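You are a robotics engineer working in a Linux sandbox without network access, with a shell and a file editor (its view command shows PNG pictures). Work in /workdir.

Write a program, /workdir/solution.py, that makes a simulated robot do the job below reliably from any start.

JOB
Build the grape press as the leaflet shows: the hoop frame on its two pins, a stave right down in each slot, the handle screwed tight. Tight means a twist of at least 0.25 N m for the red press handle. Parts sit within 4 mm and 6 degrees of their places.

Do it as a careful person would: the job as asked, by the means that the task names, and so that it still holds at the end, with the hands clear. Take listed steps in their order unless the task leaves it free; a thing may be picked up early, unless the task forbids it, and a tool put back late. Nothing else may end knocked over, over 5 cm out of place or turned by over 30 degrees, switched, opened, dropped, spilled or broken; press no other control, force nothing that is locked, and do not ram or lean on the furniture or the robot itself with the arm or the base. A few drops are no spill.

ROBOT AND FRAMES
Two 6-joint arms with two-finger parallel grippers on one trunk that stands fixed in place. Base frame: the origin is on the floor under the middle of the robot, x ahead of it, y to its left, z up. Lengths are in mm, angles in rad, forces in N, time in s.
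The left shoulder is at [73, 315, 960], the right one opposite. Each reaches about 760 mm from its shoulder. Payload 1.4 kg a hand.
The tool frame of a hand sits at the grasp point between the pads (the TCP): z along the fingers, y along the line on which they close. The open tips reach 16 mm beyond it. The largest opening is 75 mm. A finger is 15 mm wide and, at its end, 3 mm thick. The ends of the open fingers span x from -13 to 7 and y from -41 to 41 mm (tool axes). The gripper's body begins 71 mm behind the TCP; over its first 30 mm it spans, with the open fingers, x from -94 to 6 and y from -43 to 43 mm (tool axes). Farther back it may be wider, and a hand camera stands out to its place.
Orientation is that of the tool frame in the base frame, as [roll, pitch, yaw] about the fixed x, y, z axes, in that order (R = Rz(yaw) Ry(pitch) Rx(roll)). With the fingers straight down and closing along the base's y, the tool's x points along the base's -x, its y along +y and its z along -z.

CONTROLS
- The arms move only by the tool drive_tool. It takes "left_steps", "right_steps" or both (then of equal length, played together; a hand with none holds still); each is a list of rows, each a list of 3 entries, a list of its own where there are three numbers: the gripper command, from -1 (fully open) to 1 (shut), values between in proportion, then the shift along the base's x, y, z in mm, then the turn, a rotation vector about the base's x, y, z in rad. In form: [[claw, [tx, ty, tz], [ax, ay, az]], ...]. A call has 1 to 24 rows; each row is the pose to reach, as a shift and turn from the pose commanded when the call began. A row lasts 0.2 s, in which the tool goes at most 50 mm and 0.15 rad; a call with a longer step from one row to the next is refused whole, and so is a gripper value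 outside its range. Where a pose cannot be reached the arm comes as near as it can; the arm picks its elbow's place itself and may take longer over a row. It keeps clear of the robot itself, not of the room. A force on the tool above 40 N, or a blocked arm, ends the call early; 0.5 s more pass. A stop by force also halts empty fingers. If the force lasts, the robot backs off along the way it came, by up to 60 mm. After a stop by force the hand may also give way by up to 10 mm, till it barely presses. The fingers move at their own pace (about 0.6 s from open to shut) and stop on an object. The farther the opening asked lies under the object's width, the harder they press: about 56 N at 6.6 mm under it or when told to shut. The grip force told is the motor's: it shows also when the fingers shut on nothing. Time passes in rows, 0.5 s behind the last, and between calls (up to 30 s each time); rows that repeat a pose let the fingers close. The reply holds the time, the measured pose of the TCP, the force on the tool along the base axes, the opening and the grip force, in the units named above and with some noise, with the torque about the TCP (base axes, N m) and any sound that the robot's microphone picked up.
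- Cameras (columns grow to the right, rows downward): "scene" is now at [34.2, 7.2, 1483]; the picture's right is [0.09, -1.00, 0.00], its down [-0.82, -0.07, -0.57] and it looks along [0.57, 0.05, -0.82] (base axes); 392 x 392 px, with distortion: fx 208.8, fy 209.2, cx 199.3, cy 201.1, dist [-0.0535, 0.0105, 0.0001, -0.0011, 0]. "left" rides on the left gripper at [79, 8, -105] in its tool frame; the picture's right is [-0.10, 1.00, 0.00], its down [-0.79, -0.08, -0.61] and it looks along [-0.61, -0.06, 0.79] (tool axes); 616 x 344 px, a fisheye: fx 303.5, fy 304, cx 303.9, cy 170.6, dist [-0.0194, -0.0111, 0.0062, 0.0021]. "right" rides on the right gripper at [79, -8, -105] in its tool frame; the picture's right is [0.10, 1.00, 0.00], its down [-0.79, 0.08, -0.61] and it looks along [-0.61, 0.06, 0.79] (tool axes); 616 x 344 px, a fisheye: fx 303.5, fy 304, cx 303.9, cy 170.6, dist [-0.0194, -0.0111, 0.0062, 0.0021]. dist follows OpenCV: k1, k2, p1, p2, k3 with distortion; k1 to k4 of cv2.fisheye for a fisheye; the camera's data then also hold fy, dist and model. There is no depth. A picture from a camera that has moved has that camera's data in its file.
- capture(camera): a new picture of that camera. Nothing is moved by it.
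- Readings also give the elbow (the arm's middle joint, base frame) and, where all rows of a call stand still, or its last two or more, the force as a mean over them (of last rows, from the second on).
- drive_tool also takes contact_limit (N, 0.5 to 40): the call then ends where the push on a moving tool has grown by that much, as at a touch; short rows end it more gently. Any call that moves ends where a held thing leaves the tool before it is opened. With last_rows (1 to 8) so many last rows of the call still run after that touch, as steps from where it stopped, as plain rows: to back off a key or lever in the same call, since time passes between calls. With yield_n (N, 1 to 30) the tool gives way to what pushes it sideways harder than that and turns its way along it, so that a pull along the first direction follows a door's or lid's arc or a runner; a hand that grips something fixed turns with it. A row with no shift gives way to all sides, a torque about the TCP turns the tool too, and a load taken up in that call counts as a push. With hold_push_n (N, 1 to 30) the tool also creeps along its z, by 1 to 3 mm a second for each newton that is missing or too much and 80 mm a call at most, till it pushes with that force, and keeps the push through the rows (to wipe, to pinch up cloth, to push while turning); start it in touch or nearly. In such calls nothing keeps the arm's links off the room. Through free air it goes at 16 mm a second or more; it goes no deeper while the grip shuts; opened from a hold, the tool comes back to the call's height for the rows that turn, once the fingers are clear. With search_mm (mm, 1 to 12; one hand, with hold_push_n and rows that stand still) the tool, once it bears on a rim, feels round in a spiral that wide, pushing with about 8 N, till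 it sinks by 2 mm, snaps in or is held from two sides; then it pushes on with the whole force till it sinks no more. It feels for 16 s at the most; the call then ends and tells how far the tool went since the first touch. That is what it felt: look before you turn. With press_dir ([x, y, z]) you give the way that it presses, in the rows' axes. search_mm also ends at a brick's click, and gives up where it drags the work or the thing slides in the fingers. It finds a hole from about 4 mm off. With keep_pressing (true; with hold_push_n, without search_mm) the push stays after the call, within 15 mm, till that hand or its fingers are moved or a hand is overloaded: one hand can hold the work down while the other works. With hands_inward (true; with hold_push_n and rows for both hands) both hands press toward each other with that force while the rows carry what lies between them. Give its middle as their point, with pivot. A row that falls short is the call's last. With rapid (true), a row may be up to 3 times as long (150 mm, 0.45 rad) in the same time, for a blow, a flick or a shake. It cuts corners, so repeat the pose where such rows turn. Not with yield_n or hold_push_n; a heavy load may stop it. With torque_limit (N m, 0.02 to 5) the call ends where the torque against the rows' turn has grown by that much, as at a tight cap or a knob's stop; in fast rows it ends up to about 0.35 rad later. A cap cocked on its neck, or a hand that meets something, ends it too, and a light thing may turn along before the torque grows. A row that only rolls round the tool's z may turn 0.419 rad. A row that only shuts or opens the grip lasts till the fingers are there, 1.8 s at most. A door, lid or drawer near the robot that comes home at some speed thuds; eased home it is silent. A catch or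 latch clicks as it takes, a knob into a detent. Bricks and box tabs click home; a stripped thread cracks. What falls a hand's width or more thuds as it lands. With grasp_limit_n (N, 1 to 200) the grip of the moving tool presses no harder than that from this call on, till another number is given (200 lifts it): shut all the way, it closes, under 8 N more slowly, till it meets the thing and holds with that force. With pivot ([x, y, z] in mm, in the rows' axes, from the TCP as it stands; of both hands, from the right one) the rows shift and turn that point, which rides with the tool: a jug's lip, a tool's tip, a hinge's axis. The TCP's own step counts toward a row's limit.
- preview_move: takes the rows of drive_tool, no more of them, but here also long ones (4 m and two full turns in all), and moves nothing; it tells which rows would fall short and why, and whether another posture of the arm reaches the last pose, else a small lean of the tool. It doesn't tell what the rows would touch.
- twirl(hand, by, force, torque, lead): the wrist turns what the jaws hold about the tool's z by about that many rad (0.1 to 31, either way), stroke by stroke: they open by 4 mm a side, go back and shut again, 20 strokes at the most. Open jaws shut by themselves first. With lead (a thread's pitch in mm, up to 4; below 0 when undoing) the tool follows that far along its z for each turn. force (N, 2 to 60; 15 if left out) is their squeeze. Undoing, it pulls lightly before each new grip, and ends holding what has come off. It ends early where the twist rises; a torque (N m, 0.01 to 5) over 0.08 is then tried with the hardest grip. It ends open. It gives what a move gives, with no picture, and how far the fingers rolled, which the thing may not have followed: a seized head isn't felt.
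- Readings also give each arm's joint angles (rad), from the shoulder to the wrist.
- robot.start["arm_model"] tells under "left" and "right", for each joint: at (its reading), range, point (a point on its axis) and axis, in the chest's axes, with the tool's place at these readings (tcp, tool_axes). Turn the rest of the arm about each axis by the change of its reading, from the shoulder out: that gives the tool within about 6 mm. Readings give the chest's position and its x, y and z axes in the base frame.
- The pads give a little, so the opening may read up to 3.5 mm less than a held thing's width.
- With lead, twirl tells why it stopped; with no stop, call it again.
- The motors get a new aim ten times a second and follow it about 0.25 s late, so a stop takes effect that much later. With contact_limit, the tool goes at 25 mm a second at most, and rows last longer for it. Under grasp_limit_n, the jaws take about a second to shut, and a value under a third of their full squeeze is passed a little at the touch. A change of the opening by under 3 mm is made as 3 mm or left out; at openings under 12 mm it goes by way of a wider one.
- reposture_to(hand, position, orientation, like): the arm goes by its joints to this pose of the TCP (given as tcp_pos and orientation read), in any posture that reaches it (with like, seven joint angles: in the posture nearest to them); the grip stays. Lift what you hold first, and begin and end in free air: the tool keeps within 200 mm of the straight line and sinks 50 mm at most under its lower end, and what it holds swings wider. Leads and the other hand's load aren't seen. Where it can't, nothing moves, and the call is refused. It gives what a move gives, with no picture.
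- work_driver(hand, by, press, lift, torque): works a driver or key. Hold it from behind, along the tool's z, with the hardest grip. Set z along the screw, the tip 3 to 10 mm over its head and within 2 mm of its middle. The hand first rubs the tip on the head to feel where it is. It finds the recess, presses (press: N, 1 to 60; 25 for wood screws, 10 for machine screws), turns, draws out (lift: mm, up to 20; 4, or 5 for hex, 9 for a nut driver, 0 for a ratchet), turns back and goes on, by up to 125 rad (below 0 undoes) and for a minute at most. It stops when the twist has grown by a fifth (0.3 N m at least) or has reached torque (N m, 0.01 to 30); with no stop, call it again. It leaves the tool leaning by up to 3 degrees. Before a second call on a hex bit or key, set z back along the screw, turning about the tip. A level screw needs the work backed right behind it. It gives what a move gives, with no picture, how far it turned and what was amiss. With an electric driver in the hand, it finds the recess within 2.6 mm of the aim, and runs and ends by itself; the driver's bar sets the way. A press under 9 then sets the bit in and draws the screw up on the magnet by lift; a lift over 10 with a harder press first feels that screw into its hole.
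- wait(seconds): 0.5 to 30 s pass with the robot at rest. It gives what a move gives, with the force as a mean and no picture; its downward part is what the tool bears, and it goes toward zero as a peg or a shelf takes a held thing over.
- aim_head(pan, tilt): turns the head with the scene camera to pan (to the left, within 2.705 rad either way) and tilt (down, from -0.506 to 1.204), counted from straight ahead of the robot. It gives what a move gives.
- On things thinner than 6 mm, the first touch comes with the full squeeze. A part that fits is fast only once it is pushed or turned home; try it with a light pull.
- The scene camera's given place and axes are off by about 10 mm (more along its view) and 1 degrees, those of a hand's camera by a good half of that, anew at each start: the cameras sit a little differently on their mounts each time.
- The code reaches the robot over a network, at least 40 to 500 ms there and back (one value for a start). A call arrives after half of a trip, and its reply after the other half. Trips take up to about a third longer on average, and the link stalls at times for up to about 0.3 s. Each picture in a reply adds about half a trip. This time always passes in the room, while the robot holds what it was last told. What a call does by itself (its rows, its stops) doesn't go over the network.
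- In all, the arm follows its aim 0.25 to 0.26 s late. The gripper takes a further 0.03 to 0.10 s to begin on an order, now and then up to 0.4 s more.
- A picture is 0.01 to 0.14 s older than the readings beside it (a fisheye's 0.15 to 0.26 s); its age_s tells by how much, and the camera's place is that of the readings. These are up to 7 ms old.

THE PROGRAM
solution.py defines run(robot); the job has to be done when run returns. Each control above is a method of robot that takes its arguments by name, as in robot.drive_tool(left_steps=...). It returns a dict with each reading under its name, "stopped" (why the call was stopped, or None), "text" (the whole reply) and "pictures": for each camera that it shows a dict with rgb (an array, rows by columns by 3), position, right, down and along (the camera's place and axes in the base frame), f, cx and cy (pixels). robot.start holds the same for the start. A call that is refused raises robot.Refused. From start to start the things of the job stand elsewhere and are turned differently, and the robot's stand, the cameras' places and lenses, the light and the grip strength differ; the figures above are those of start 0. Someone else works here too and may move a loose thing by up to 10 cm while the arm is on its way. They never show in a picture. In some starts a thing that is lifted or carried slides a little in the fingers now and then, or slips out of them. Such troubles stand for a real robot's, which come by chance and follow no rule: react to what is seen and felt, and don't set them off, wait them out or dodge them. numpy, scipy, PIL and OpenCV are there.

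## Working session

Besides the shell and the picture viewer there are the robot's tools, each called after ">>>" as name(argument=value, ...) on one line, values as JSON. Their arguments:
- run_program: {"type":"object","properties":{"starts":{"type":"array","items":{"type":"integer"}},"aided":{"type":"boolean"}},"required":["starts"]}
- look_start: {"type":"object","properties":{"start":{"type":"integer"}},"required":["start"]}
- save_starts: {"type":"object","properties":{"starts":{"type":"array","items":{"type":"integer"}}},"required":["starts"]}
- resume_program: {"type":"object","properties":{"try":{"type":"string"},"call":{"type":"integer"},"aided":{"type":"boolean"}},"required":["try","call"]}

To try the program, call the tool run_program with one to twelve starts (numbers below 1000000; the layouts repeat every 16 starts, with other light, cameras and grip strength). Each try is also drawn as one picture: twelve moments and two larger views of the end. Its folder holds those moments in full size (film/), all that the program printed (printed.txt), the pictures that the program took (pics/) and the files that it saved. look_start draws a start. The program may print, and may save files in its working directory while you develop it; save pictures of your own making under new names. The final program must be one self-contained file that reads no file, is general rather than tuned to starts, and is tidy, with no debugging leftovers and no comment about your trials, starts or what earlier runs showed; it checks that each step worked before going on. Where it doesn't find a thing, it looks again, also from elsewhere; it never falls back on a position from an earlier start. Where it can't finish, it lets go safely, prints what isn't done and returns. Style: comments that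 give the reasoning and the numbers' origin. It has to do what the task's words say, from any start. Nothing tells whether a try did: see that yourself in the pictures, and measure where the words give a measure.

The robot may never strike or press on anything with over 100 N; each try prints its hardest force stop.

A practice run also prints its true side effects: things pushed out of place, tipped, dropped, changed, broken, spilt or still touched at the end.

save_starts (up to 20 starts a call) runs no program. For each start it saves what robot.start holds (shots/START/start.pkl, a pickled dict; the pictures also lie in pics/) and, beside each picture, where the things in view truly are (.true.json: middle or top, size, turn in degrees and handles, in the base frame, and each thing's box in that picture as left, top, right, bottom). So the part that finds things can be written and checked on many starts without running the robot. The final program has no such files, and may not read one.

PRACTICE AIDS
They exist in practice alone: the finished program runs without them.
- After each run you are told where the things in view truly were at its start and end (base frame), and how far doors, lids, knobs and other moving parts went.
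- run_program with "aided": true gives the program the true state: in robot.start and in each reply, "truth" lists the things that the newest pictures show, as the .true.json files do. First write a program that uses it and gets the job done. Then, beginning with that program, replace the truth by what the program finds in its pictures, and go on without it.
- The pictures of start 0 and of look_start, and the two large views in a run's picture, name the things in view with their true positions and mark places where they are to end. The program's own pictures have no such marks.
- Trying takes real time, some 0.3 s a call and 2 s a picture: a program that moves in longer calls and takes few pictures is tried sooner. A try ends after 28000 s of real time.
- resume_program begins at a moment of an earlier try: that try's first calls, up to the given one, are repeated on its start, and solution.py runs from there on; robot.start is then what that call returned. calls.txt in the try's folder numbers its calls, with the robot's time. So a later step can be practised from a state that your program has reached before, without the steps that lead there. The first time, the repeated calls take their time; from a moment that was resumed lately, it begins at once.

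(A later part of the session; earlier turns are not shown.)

```bash
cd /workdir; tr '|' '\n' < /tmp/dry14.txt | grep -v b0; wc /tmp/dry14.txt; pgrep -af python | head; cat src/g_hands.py
```

```text
 
  1 192 873 /tmp/dry14.txt


# ----------------------------------------------------------------------------------------------
# Handling the parts
# ----------------------------------------------------------------------------------------------

class Hands:
    """Moving about, looking, taking and putting. One arm works at a time; the other waits aside."""

    def __init__(self, robot):
        self.world = World(robot)
        self.arms, self.parked, self.grip = self.world.arms, set(), None
        self.back = np.inf  # how far ahead the base stood at first: the leaflet stands behind that
        self.vacated = np.zeros(3)  # where the last part was taken from

    def nearest_arm(self, point):
        return min(self.arms, key=lambda arm: arm.distance(point))

    def other(self, arm):
        return self.arms[1 - self.arms.index(arm)]

    def park(self, arm):
        """Folds the arm to its own side, out of the head camera's view of the job."""
        if arm not in self.parked:
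            arm.resync()
            side = np.sign(arm.axis[1])
            azimuth = side * max(1.25, 1.3 + side * self.world.ahead)
            goal = joints_for(arm.side, pose(tool_axes(azimuth, 0.0), arm.axis + 230.0 * toward(azimuth) + 1020.0 * UP))
            arm.follow(Room(self.world, arm).route(goal, arm.width, pace=45.0))
            self.parked.add(arm)

    def travel(self, arm, T, opening=None, alone=True):
        if alone:
            self.park(self.other(arm))
        self.parked.discard(arm)
        arm.resync()
        path = Room(self.world, arm).route(arm.solve(T), max(arm.width, opening or 0.0))
        if opening is not None:
            arm.aim_grip(opening)
        arm.settle(T, path, rounds=1)

    def viewpoints(self, arm, target, distances, tilts=(-0.25, 0.0, 0.2, 0.4, 0.55)):
        """Poses, the best first, from which the arm's camera sees the target between or under the fingers."""
        room, options = Room(self.world, arm, ignore=[idle for idle in self.arms if idle.load is None]), []
        for far, swing, tilt in itertools.product(distances, (0.0, -0.4, 0.4, -0.8, 0.8, -1.4, 1.4), tilts):
            R = tool_axes(bearing(target - arm.axis) + swing, tilt)
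            T = pose(R, target - R @ (CAMERA + far * unit([-0.4, 0.0, 0.9])))
            cost = awkwardness(arm, [T]) + 0.3 * tilt + 0.4 * (tilt < 0.0) + 0.004 * abs(far - distances[0])
            if (cost < np.inf and arm.distance(T[:3, 3]) > 200.0 and T[:3, 3] @ toward(self.world.ahead) < self.back + 100.0
                    and room.gap(T, OPEN) >= room.AMPLE):
                options.append((cost, swing, T))
        options.sort(key=lambda option: option[0])
        swings = [swing for _, swing, _ in options]
        return [T for k, (_, swing, T) in enumerate(options) if swing not in swings[:k]]

    def inspect(self, arm, target, distances=(330.0, 280.0, 400.0)):
        """Goes to one viewpoint after the other, for as long as the caller wants more."""
        for T in self.viewpoints(arm, target, distances):
            self.travel(arm, T, OPEN)
            yield T

    def see(self, arm, part, hanging=0.0):
        """Measures a part from where the arm is, or else from elsewhere."""
        T, covariance = part.local.copy(), self.world.filter.own_doubt(part).copy()
        elsewhere = (looker for looker in (arm, self.other(arm)) for _ in self.inspect(looker, part.middle, (260.0, 330.0)))
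        for looker in itertools.chain([arm], itertools.islice(elsewhere, 3)):
            seen = self.world.look(looker, part, hanging=hanging)[1]
            if part in seen and (part.parent is None or part.parent in seen) and (part.match > WOOD_MATCH or part.kind not in ('stave', 'block')):
                return
            if part.parent is not None:
                self.world.put(part, part.parent.T @ T, part.parent, covariance)
        if part.kind == 'stave':
            self.world.forget(part)
        raise Setback(f'the {part.kind} is not to be seen where it should be')

    def expect(self, part, place, turn=0.0):
        """Notes a part as lying in its place, with the doubt of one that has just been let go."""
        self.world.put(part, spun(pose_of(place), turn), place.parent, doubt(1.0, 0.0, 0.0, 3.0) if place.parent is None else doubt(0.6, 2.0, 1.0, 3.0))

    def placed(self, kind, place):
        """The part that is in the place, or None."""
        apart = {part: np.abs(part.local[:3, 3] - place.local[:3, 3]) for part in self.world.all(kind) if part.parent is place.parent}
        return next((part for part, d in apart.items() if max(d[:2]) < 15.0 and (kind != 'block' or d[2] < 9.0)), None)

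    def sight(self, arm, part):
        """Looks at a part that is about to be touched. Returns how far it is from where it was thought to be."""
        kind, was = part.kind, apply(inv(arm.T) @ part.T, part.shape.box)
        self.world.filter.widen(part, doubt(1.0, 0.0, 0.0, 1.0))
        seen = self.world.look(arm, part)[1]
        there = part in seen or (part.parent in seen and part.seen < ENOUGH_POINTS)
        if not there:
            self.world.sure.discard(part)
            self.see(arm, part)
        if part.kind != kind:
            raise Setback(f'the {part.name} does not lie as it seemed to')
        return np.linalg.norm(apply(inv(arm.T) @ part.T, part.shape.box) - was, axis=1).max() if there else np.inf

    def take(self, part, place):
        """Takes the part with a grip that suits its place, and lifts it. Returns the Grip, or None if none suits."""
        world = self.world
        for _ in range(4):
            grip = choose_grip(world, self.arms, part, place)
            if grip is None:
                return None
            arm = grip.arm

            def tool(lift):
                return shifted(spun(part.T, grip.turn) @ grip.G, lift * UP)

            self.travel(arm, tool(55.0), grip.hold.opening)
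            if self.sight(arm, part) > 25.0:
                continue
            over = part.shape.box[1, 2] - grip.hold.tips + 9.0
            arm.settle(tool(over), arm.line(tool(over), 15.0), rounds=1)
            if self.sight(arm, part) < 10.0:
                break
        else:
            raise Setback(f'the {part.kind} does not stay put')
        arm.settle(tool(over))
        if arm.slide(-over * UP, 9.0, insist=2.0)[2] < -6.0:
            arm.slide(over * UP)
            raise Setback(f'the fingers came down on the {part.kind}')
        arm.open_to(0.0)
        if not -5.0 < arm.width - grip.hold.width < 3.0:
            arm.open_to(grip.hold.opening)
            arm.slide(over * UP)
            raise Setback(f'the fingers missed the {part.kind}')
        # The pads centre and square the part; along them it stays as it stood.
        slip = step_between(np.eye(4), inv(arm.T) @ spun(part.T, grip.turn) @ grip.G) * [1, 0, 1, 0, 1, 0]
        held = moved(np.eye(4), slip) @ inv(grip.G)
        # A part that is taken out of the press again must come all the way up.
        lift = 55.0 if part.parent is not place.parent or part.parent is None else max(pose_of(place)[2, 3] + place.entry - part.at[2], 20.0)
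        arm.load, self.grip, self.vacated = part, grip, part.at
        world.put(part, arm.T @ held, arm, doubt_in_fingers(part, held, 1.0, 0.025, 0.01))
        arm.slide(lift * UP)
        self.check_load(arm)
        return grip

    def check_load(self, arm):
        """Looks, and measures how the load sits in the fingers. Returns what was seen."""
        part = arm.load
        seen = self.world.look(arm, part)[1]
        if part not in seen:
            raise Setback(f'the {part.kind} is not in the fingers as it was')
        return seen

    @staticmethod
    def tool_over(grip, place, lift):
        return shifted(spun(pose_of(place), grip.place_turn), lift * UP) @ place.tipped @ inv(grip.arm.load.local)

    def post_watcher(self, arm):
        """Has the other arm look from the side at the foot of the arm's load. Returns it, or None if it has no such view."""
        watcher, foot, options = self.other(arm), arm.load.at, []
        for T in self.viewpoints(watcher, foot, (390.0, 450.0, 520.0), (0.4, 0.55, 0.7, 0.85)):
            way = bearing(foot - apply(T, CAMERA))
            if np.sign(arm.axis[1]) * wrap(way - bearing(foot - arm.axis)) > 0.6:  # on its own side of the forearm
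                # It sees best what goes across its view, and a load swings across the line on which the fingers close.
                options.append((0.15 * len(options) - abs(toward(way) @ arm.T[:3, 1]), T))
        for _, T in sorted(options, key=lambda option: option[0]):
            with contextlib.suppress(Setback):
                self.travel(watcher, T, OPEN, alone=False)
                return watcher
        return None

    def bring_over(self, grip, place, watcher, offset=(0.0, 0.0, 0.0)):
        """Holds the load truly over its place, but for the offset."""
        arm = grip.arm
        for _ in range(3):
            self.check_load(arm)
            if watcher is not None:
                self.world.look(watcher, arm.load)
            T = shifted(self.tool_over(grip, place, place.entry), offset)
            far = np.linalg.norm(step_between(arm.T, T) * [1, 1, 1, 100, 100, 100])
            if far > 40.0:
                self.travel(arm, T, alone=False)
            else:
                arm.settle(T, arm.line(T, 12.0) if far > 8.0 else ())
            if far < 4.0:
                break

    def enter(self, grip, place, depth):
        """Carries the load over and lowers it by the depth. Where it meets a rim or glances off, it comes up and is
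        aimed anew, with the other arm watching. Returns that arm, if it does."""
        arm, part, watcher = grip.arm, grip.arm.load, None
        stave = part.kind == 'stave'
        # Beyond a lean of 28 degrees, a hand's camera sees neither a tall load's foot nor what is under it.
        blind = part.kind in ('stave', 'frame') and place.parent is not None and -grip.G[2, 2] < np.cos(np.radians(28))
        over = self.tool_over(grip, place, place.entry)
        # A load goes no higher than its way needs, for from high up it would bounce off the table. A stave topples from any height.
        if place.parent is not None and not stave:
            arm.follow(Room(self.world, arm).low_stretch(arm.solve(over), arm.width), hold=0)
        self.travel(arm, over)
        # The looks are good to about 1 mm, which is also a slot's play; later tries feel round the aim.
        for tries, (x, y) in enumerate([(0, 0), (0, 0), (0, -1.5), (0, 1.5), (-1.5, 0), (1.5, 0), (0, -3), (0, 3)]):
            if watcher is None and (tries or blind):
                watcher = self.post_watcher(arm)
            self.bring_over(grip, place, watcher, pose_of(place)[:3, :3] @ [x, y, 0.0])
            short = arm.slide(-depth * UP, 6.0, insist=1.0)
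            if stave:  # turned by 3 degrees, it jams in the slot's mouth
                short = arm.wiggle(part.at)
            astray = stave and np.hypot(*short[:2]) > 3.5
            if stave and watcher is not None and part in self.world.look(watcher, part)[1]:
                astray = np.hypot(*(part.at - pose_of(place)[:3, 3])[:2]) > 6.0  # beside the hoop, it is 13 mm off
            if short[2] > -8.0 and not astray:
                return watcher
            arm.slide(depth * UP)
        raise Setback(f'the {part.kind} does not go in')

    def find_pins(self, grip, place, watcher):
        """Gets the frame onto its pins. Held from one side, it may bind on them, and then sinks when it is wiggled or
        let go. Where it stays higher than that, it comes up, is aimed anew and turned a little."""
        arm = grip.arm
        for turn, binding in ((0.0, 9.0), (0.04, 13.0), (-0.04, 13.0), (0.0, 13.0), (0.0, 16.0)):
            if arm.wiggle(place.parent.at)[2] > -binding:
                return
            arm.slide(40.0 * UP)
            self.bring_over(grip._replace(place_turn=grip.place_turn + turn), place._replace(entry=40.0), watcher)
            arm.slide(-40.0 * UP, 6.0, insist=1.0)
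        raise Setback('the frame does not go on its pins')

    def put(self, grip, place):
        """Lowers the load into its place as far as the hand has room, and lets go."""
        arm = grip.arm
        watcher = self.enter(grip, place, 26.0)
        room, release = Room(self.world, arm), place.slack
        for lift in np.arange(place.slack, -0.1, -2.0):
            poses = [self.tool_over(grip, place, lift - down) for down in (0.0, 4.0)]
            if awkwardness(arm, poses) == np.inf or min(room.gap(T, grip.hold.opening) for T in poses) < 2.5:
                break
            release = lift
        with contextlib.suppress(Setback):  # the load is guided by now, and what becomes of it will be seen
            arm.slide((release + 26.0 - place.entry) * UP, 10.0, insist=2.0)
        if arm.load.kind == 'frame' and place.parent is not None:
            self.find_pins(grip, place, watcher)
        self.let_go(grip, place)

    def let_go(self, grip, place):
        arm, part = grip.arm, grip.arm.load
        clear = max(self.tool_over(grip, place, max(place.entry, 45.0))[2, 3], pose_of(place)[2, 3] + part.shape.box[1, 2] + 35.0)
        arm.load = None
        self.expect(part, place, grip.place_turn)
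        arm.follow([arm.aim])
        arm.open_to(min(grip.hold.opening, grip.hold.width + place.play))
        arm.rise(clear - arm.pose_at(arm.aim)[2, 3])
        self.see(arm, part, hanging=place.entry - 10.0)

    def touch(self, part, options, width, ignore=()):
        """Puts the fingertips on the part in the best of the options, which a function gives by what is known
        then (see choose_touch). Returns the arm and its shift; or None if there is no way."""
        for _ in range(4):
            chosen, planned = choose_touch(self.world, options(), width, ignore), part.T
            if chosen is None:
                return None
            arm, T, shift = chosen
            self.travel(arm, shifted(T, 45.0 * UP), width)
            if self.sight(arm, part) < 20.0:
                T = shifted(T, apply(part.T @ inv(planned), T[:3, 3]) - T[:3, 3] + 45.0 * UP)
                arm.settle(T, rounds=2)
                arm.slide(-45.0 * UP, 10.0, insist=2.0)
                return arm, shift
        raise Setback(f'the {part.kind} does not stay put')

    def lift_off(self, arm, part, gone, turn_doubt):
        """Lifts the fingertips from a part that they have drawn about that far, and looks where it has got to."""
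        self.world.put(part, shifted(part.T, gone * [1, 1, 0]), None, doubt(12.0, 0.0, 0.0, turn_doubt))
        arm.rise(55.0)
        self.see(arm, part)


class Mover(Hands):
    """Finding things, and getting them within reach."""

    def __init__(self, robot):
        super().__init__(robot)
        self.top = None  # the outline within which things may be put
< truncated lines 279-281 >
...ed outlines."""
        grid, rows = np.mgrid[-200.0:800.0:15.0, -900.0:900.0:15.0].reshape(2, -1).T, []
        own = np.linalg.norm(grid - (part.at if part.parent is None else self.vacated)[:2], axis=1) < 16.0
        grid = grid[(depth_in(self.top, grid) > 20.0) & (own | (grid @ toward(self.world.ahead)[:2] < self.back))]
        for yaw in yaws(20, 180) if ALIKE[part.name] is BOTH_WAYS else (0.0,):
            outline = turned(hull(np.concatenate(part.shape.corners)), yaw)
            spots = grid[depth_in(self.top, grid[:, None] + outline).min(1) > 8.0]
            for taken in [*shunned] + [other.footprint() for other in self.world.standing() if other is not part]:
                spots = spots[depth_in(taken[:, None] - outline, spots) < -15.0]
            rows.append(np.c_[spots, np.full(len(spots), yaw)])
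        return np.concatenate(rows)

    def free_pockets(self, arms):
        free = [place for place in pockets(self.world.one('rack')) if self.placed('stave', place) is None]
        return sorted(free, key=lambda place: max(arm.distance(pose_of(place)[:3, 3]) for arm in arms))

    def spare_places(self, part, arms, shunned=()):
        """Some unlike places, the handiest for the arms first, at which to leave the part for a while."""
        if part.kind == 'stave':
            return self.free_pockets(arms)
        rows, chosen = self.free_places(part, shunned), []
        # An arm works best at about 430 mm from its axis, with the fingers heading away from that.
        headings = rows[:, 2] - bearing((rows[:, :2] - arms[0].axis[:2]).T) + np.array([[hold.heading] for hold in HOLDS[part.kind]])
        off = (np.max([np.abs(arm.distance(rows) - 430.0) for arm in arms], 0)
               + 100.0 * np.abs(wrap(headings, np.pi)).min(0) * (ALIKE[part.name] is BOTH_WAYS))
        for x, y, yaw in rows[np.argsort(off)]:
            if len(chosen) < 30 and all(np.hypot(x - a, y - b) + 60.0 * abs(wrap(yaw - c, np.pi)) > 40.0 for a, b, c in chosen):
                chosen.append((x, y, yaw))
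        return [Place(None, upright(x, y, TABLE_Z, yaw), 30.0, 0.0, ALIKE[part.kind]) for x, y, yaw in chosen]

    def set_aside(self, part, place, shunned=()):
        """Lays the part where it can be taken anew for the place. Returns whether there was such a spot."""
        world, goal = self.world, part.T if place is None else pose_of(place)
        takers = sorted((arm for arm in self.arms if choose_grip(world, [arm], part, None)), key=lambda arm: arm.distance(goal[:3, 3]))
        for giver in sorted(self.arms, key=lambda arm: arm.distance(goal[:3, 3])) if takers else ():
            for between in self.spare_places(part, [giver, takers[0]], shunned):
                grip = self.take(part, between) if choose_grip(world, [giver], part, place, where=pose_of(between)) else None
                if grip is not None:
                    self.put(grip, between)
                    return True
        return False

    def clear_around(self, part):
        """Lays aside the nearest other part that may keep a hand from this one. Returns whether it did."""
        inward = unit((self.nearest_arm(part.at).axis - part.at)[:2])
        needed = hull([part.footprint() + along * inward + 50.0 * toward(a)[:2] for along in (0.0, 110.0) for a in yaws(45, 360)])
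        others = [other for other in self.world.standing() if other is not part and other.kind in HOLDS
                  and depth_in(needed[:, None] - other.footprint(), np.zeros(2)) > 0.0]
        return any(self.set_aside(other, None, [needed]) for other in sorted(others, key=lambda other: np.linalg.norm(other.at - part.at)))

    def drag(self, part):
        """Draws a small part nearer with shut fingers. Returns whether there was a way."""
        def options():
            outward = bearing(part.at - self.nearest_arm(part.at).axis)
            shifts = np.array([-far * toward(outward + swing) for far in (75.0, 50.0, 25.0) for swing in np.arange(-1.2, 1.3, 0.3)])
            costs = shifts @ toward(outward) / 60.0 + 2.0 * (np.linalg.norm(shifts, axis=1) < 30.0)  # the shortest is for tight spots
            for other, hit in in_the_way(self.world, part, shifts).items():
                costs[hit] += 1.5 if other.kind in SMALL else np.inf  # small parts are just nudged along
            return [(costs[k] + cost, T, shifts[k]) for k in np.argsort(costs)[:8] if costs[k] < np.inf
                    for cost, T in drag_poses(part, outward, shifts[k])]

        touched = self.touch(part, options, 0.0, ignore=[part]) if part.kind in SMALL else None
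        if touched is None:
            return False
        arm, shift = touched
        start, began = arm.pose_at(arm.aim), arm.at
        # The tips press down with 4 N, and lead by the 2 N at which such a part then slides.
        press, pull = (wrench_of(force, start[:3, :3] @ TIPS) for force in (-4.0 * UP, 2.2 * unit(shift)))
        with contextlib.suppress(Setback):  # if the part sticks, what has been gained is kept
            arm.follow([arm.aim] * 3, press, hold=0)
            arm.follow([arm.aim, *arm.line(shifted(start, shift), 8.0)], press + pull)
        arm.follow([arm.solve(shifted(start, (arm.at - began) * [1, 1, 0]))], hold=0)
        self.lift_off(arm, part, arm.at - began, 25.0)
        return True

    def pull(self, base, goal):
        """Pinches a wall on that side of the base, and slides the base to the goal. Returns whether there was a way."""
        def options():
            shift = (goal - base.at) * [1, 1, 0]
            # Held off its line of travel, the base would swing round.
            offs = [abs(wrap(np.arctan2(hold.y, hold.x) + base.yaw - bearing(shift))) for hold in WALLS]
            # Pads that sit askew on the wall creep off it, so they are trusted for a short way only.
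            short = shift * min(1.0, 50.0 / np.linalg.norm(shift))
            return [(1.5 * off + 0.3 * tilt + 2.0 * abs(sideways), base.T @ tool_on(hold, tilt, sideways), short if sideways else shift)
                    for hold, off in zip(WALLS, offs) if off < 0.5 for tilt in TILTS[:7] for sideways in (0.0, -0.15, 0.15, -0.3, 0.3)]

        touched = self.touch(base, options, 19.0)
        if touched is None:
            return False
        arm, shift = touched
        way, began, rest = unit(shift), arm.at, np.inf
        arm.open_to(0.0)
        with contextlib.suppress(Setback):  # if the base sticks, what has been gained is kept
            while 1.0 < arm.width < 12.0:
                # The base slides at about 17 N, which stretch the arm by 6 mm. Asked for 26 N, the tool creeps 4 mm a row.
                before, rest = rest, (began + shift - arm.at) @ way + 6.0
                if not 6.0 < rest < before - 2.0:
                    break
                if before == np.inf:
                    arm.follow([arm.aim] * 3, wrench_of(10.0 * way - 2.0 * UP), hold=0)
                arm.drive(np.zeros((int(np.clip(rest / 4.0, 3, 14)), 6)), hold_push_n=26.0, press_dir=way.tolist())
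        arm.resync()
        gone = arm.at - began
        arm.open_to(19.0)
        self.world.unturned.add(base)
        self.lift_off(arm, base, gone, 8.0)
        return True

    def fetch(self, parts, place):
        """Takes one of the parts with a grip that suits the place. If there is none, they or their neighbours are first moved."""
        # Beyond 680 mm the arm is nearly straight, and too unsure to grip.
        for _ in range(3):
            if self.nearest_arm(parts[0].at).distance(parts[0].at) < 680.0 or not self.drag(parts[0]):
                break
        for _ in range(9):
            for part in parts:
                grip = self.take(part, place)
                if grip is not None:
                    return grip
            stuck = [part for part in parts if not choose_grip(self.world, self.arms, part, None)]
            if any(self.set_aside(part, place) for part in parts) or any(map(self.drag, stuck)) or any(map(self.clear_around, stuck)):
                continue
            if parts[0].kind != 'block' or len(place.turns) > 2:
                break
            # Fingers lean only along a block, so a place across the arm may be out of reach. It goes on askew, to be turned later.
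            place = place._replace(turns=np.r_[BOTH_WAYS - 0.35, BOTH_WAYS + 0.35])
        raise Setback(f'no grip gets a {parts[0].kind} to its place')

    def stand_up(self, stave):
        """Takes a stave that lies on the table, and stands it in the rack."""
        world, tipped = self.world, inv(SHAPES['stave'].resting(FELLED))
        free = [place._replace(tipped=tipped) for place in self.free_pockets([self.nearest_arm(stave.at)])]
        place = next((place for place in free if choose_grip(world, self.arms, stave, place)), free[-1])
        grip = self.fetch([stave], place)
        stave.kind, stave.shape, held = 'stave', SHAPES['stave'], stave.local @ inv(tipped)
        world.put(stave, grip.arm.T @ held, grip.arm, doubt_in_fingers(stave, held, 1.0, 0.025, 0.01))
        self.put(grip._replace(G=tipped @ grip.G), place._replace(tipped=np.eye(4)))

    def tip_over(self, part):
        """Tips the collar or the handle from its head to its side, or from there to its foot. The hand can't swing that far
        over the table, but they fall the rest of the way from 54 and 43 degrees on."""
        tipped = part.shape.resting(rot_y(-np.radians(72 if part.kind.startswith('upturned') else 60)))
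        spots = [place._replace(turns=ALIKE[part.name], tipped=tipped) for place in self.spare_places(part, [self.nearest_arm(part.at)])]
        place = next((place for place in spots if choose_grip(self.world, self.arms, part, place)), spots[0])
        self.put(self.fetch([part], place), place)

    def search(self):
        """Goes on looking till every part has been found, and has been confirmed from near."""
        world, world.ghosts = self.world, []
        lookouts = [(arm, arm.axis + far * toward(world.ahead + swing) + TABLE_Z * UP)
                    for arm in self.arms for far in (290.0, 520.0) for swing in (0.0, -0.6, 0.6, -1.2, 1.2)]
        for _ in range(30):
            body = next((body for body in world.standing() if body not in world.sure), None)
            # The small parts are laid out together, so what is missing is likely near the others.
            near = np.mean([other.at for other in world.bodies if other.kind in SMALL] or [np.zeros(3)], 0)
            lookouts.sort(key=lambda lookout: np.linalg.norm(lookout[1] - near) + 1e4 * (depth_in(world.table(), lookout[1]) < -80.0))
            if body is not None:
                self.confirm(body)
            elif world.missing() and lookouts:
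                arm, target = lookouts.pop(0)
                for _ in itertools.islice(self.inspect(arm, target, (400.0, 330.0, 470.0)), 1):
                    world.discover(world.look(arm)[0])
                    world.discover(world.survey_view())  # the arm no longer hides from the head what it did
            else:
                break
        if world.missing():
            raise Setback(f'not to be found: {", ".join(world.missing())}')

    def seek_staves(self, places):
        """Looks whether staves that have been lost stand in some of the places."""
        world, holder = self.world, places[0].parent
        arm = self.nearest_arm(holder.at)
        viewpoints = itertools.islice(self.inspect(arm, holder.at + 80.0 * UP), 4)
        while len(world.all('stave')) < len(POCKETS) and next(viewpoints, None) is not None:
            view = world.look(arm)[0]
            for place in places:
                if self.placed('stave', place) is None:
                    stave = Body('stave', SHAPES['stave'], np.eye(4))
                    self.expect(stave, place)
                    if world.try_fit(view, [stave])[0] < WOOD_MATCH + 0.05 or stave.seen < 50:
                        world.forget(stave)

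    def confirm(self, body):
        """Looks at a body from near, and forgets it if it isn't there."""
        world, seen = self.world, []
        for arm in sorted(self.arms, key=lambda arm: arm.distance(body.at)):
            for _ in itertools.islice(self.inspect(arm, body.middle, (330.0, 400.0, 470.0)), 2):
                view, found = world.look(arm)
                world.discover(view)
                seen.append(body in found)
                if body in world.sure:
                    return
        if any(seen) or not seen or any(rider in world.sure for rider in world.group(body)):
            world.sure.add(body)
        else:
            world.forget(body)
            world.ghosts.append(body)

    def put_back(self, arm):
        """Puts the load in a spare place."""
        part, room = arm.load, Room(self.world, arm, ignore=self.arms)
        for place in self.spare_places(part, [arm]):
            cost, turn = best_turn(room, pose_of(place), place.turns, inv(part.local), (0.0, place.entry), self.grip.hold.opening)
            if cost < np.inf:
                return self.put(self.grip._replace(place_turn=turn), place)

    def set_down(self, arm):
        """The last resort: lowers the load, however it sits in the fingers, till it bears on a free spot of the table."""
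        part, spots = arm.load, self.free_places(arm.load)
        off = np.abs(arm.distance(spots) - 430.0) + 0.3 * np.linalg.norm(spots[:, :2] - part.at[:2], axis=1)
        x, y, _ = spots[np.argmin(off + 500.0 * np.abs(wrap(spots[:, 2] - part.yaw, np.pi)))]
        lowest = apply(part.T, part.shape.points)[:, 2].min()
        self.travel(arm, shifted(arm.T, [x - part.at[0], y - part.at[1], TABLE_Z + 50.0 - lowest]))
        arm.slide(-52.0 * UP, 6.0)
        arm.load = None
        self.world.dropped.add(part.name)
        self.world.put(part, upright(x, y, TABLE_Z, part.yaw), None, doubt(3.0, 0.0, 0.0, 5.0))
        arm.open_to(self.grip.hold.opening)
        arm.rise(60.0)

    def lift_clear(self, arm):
        part = arm.load
        if part is not None and arm.width < 4.0:  # it has slipped out
            self.world.forget(part)
            self.world.dropped.add(part.name)
            arm.load = part = None
        if part is None and arm.claw == 1.0 and arm.width > 4.0:
            arm.open_to(arm.width + 12.0)
        lowest = arm.at[2] - 16.0 if part is None else apply(part.T, part.shape.points)[:, 2].min()
        arm.rise(np.clip(TABLE_Z + SPINDLE_TOP + 10.0 - lowest, 0.0, 45.0 if part is None else 160.0))

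    def free_hand(self, arm):
        """After a setback: lifts the hand clear, and puts down what it still holds."""
        self.lift_clear(arm)
        for put_down in (self.put_back, self.set_down):
            try:
                if arm.load is not None:
                    put_down(arm)
            except Setback:
                self.lift_clear(arm)
        if arm.load is not None:
            raise Setback(f'there is no place for the {arm.load.kind} in the {arm.side} hand')
```

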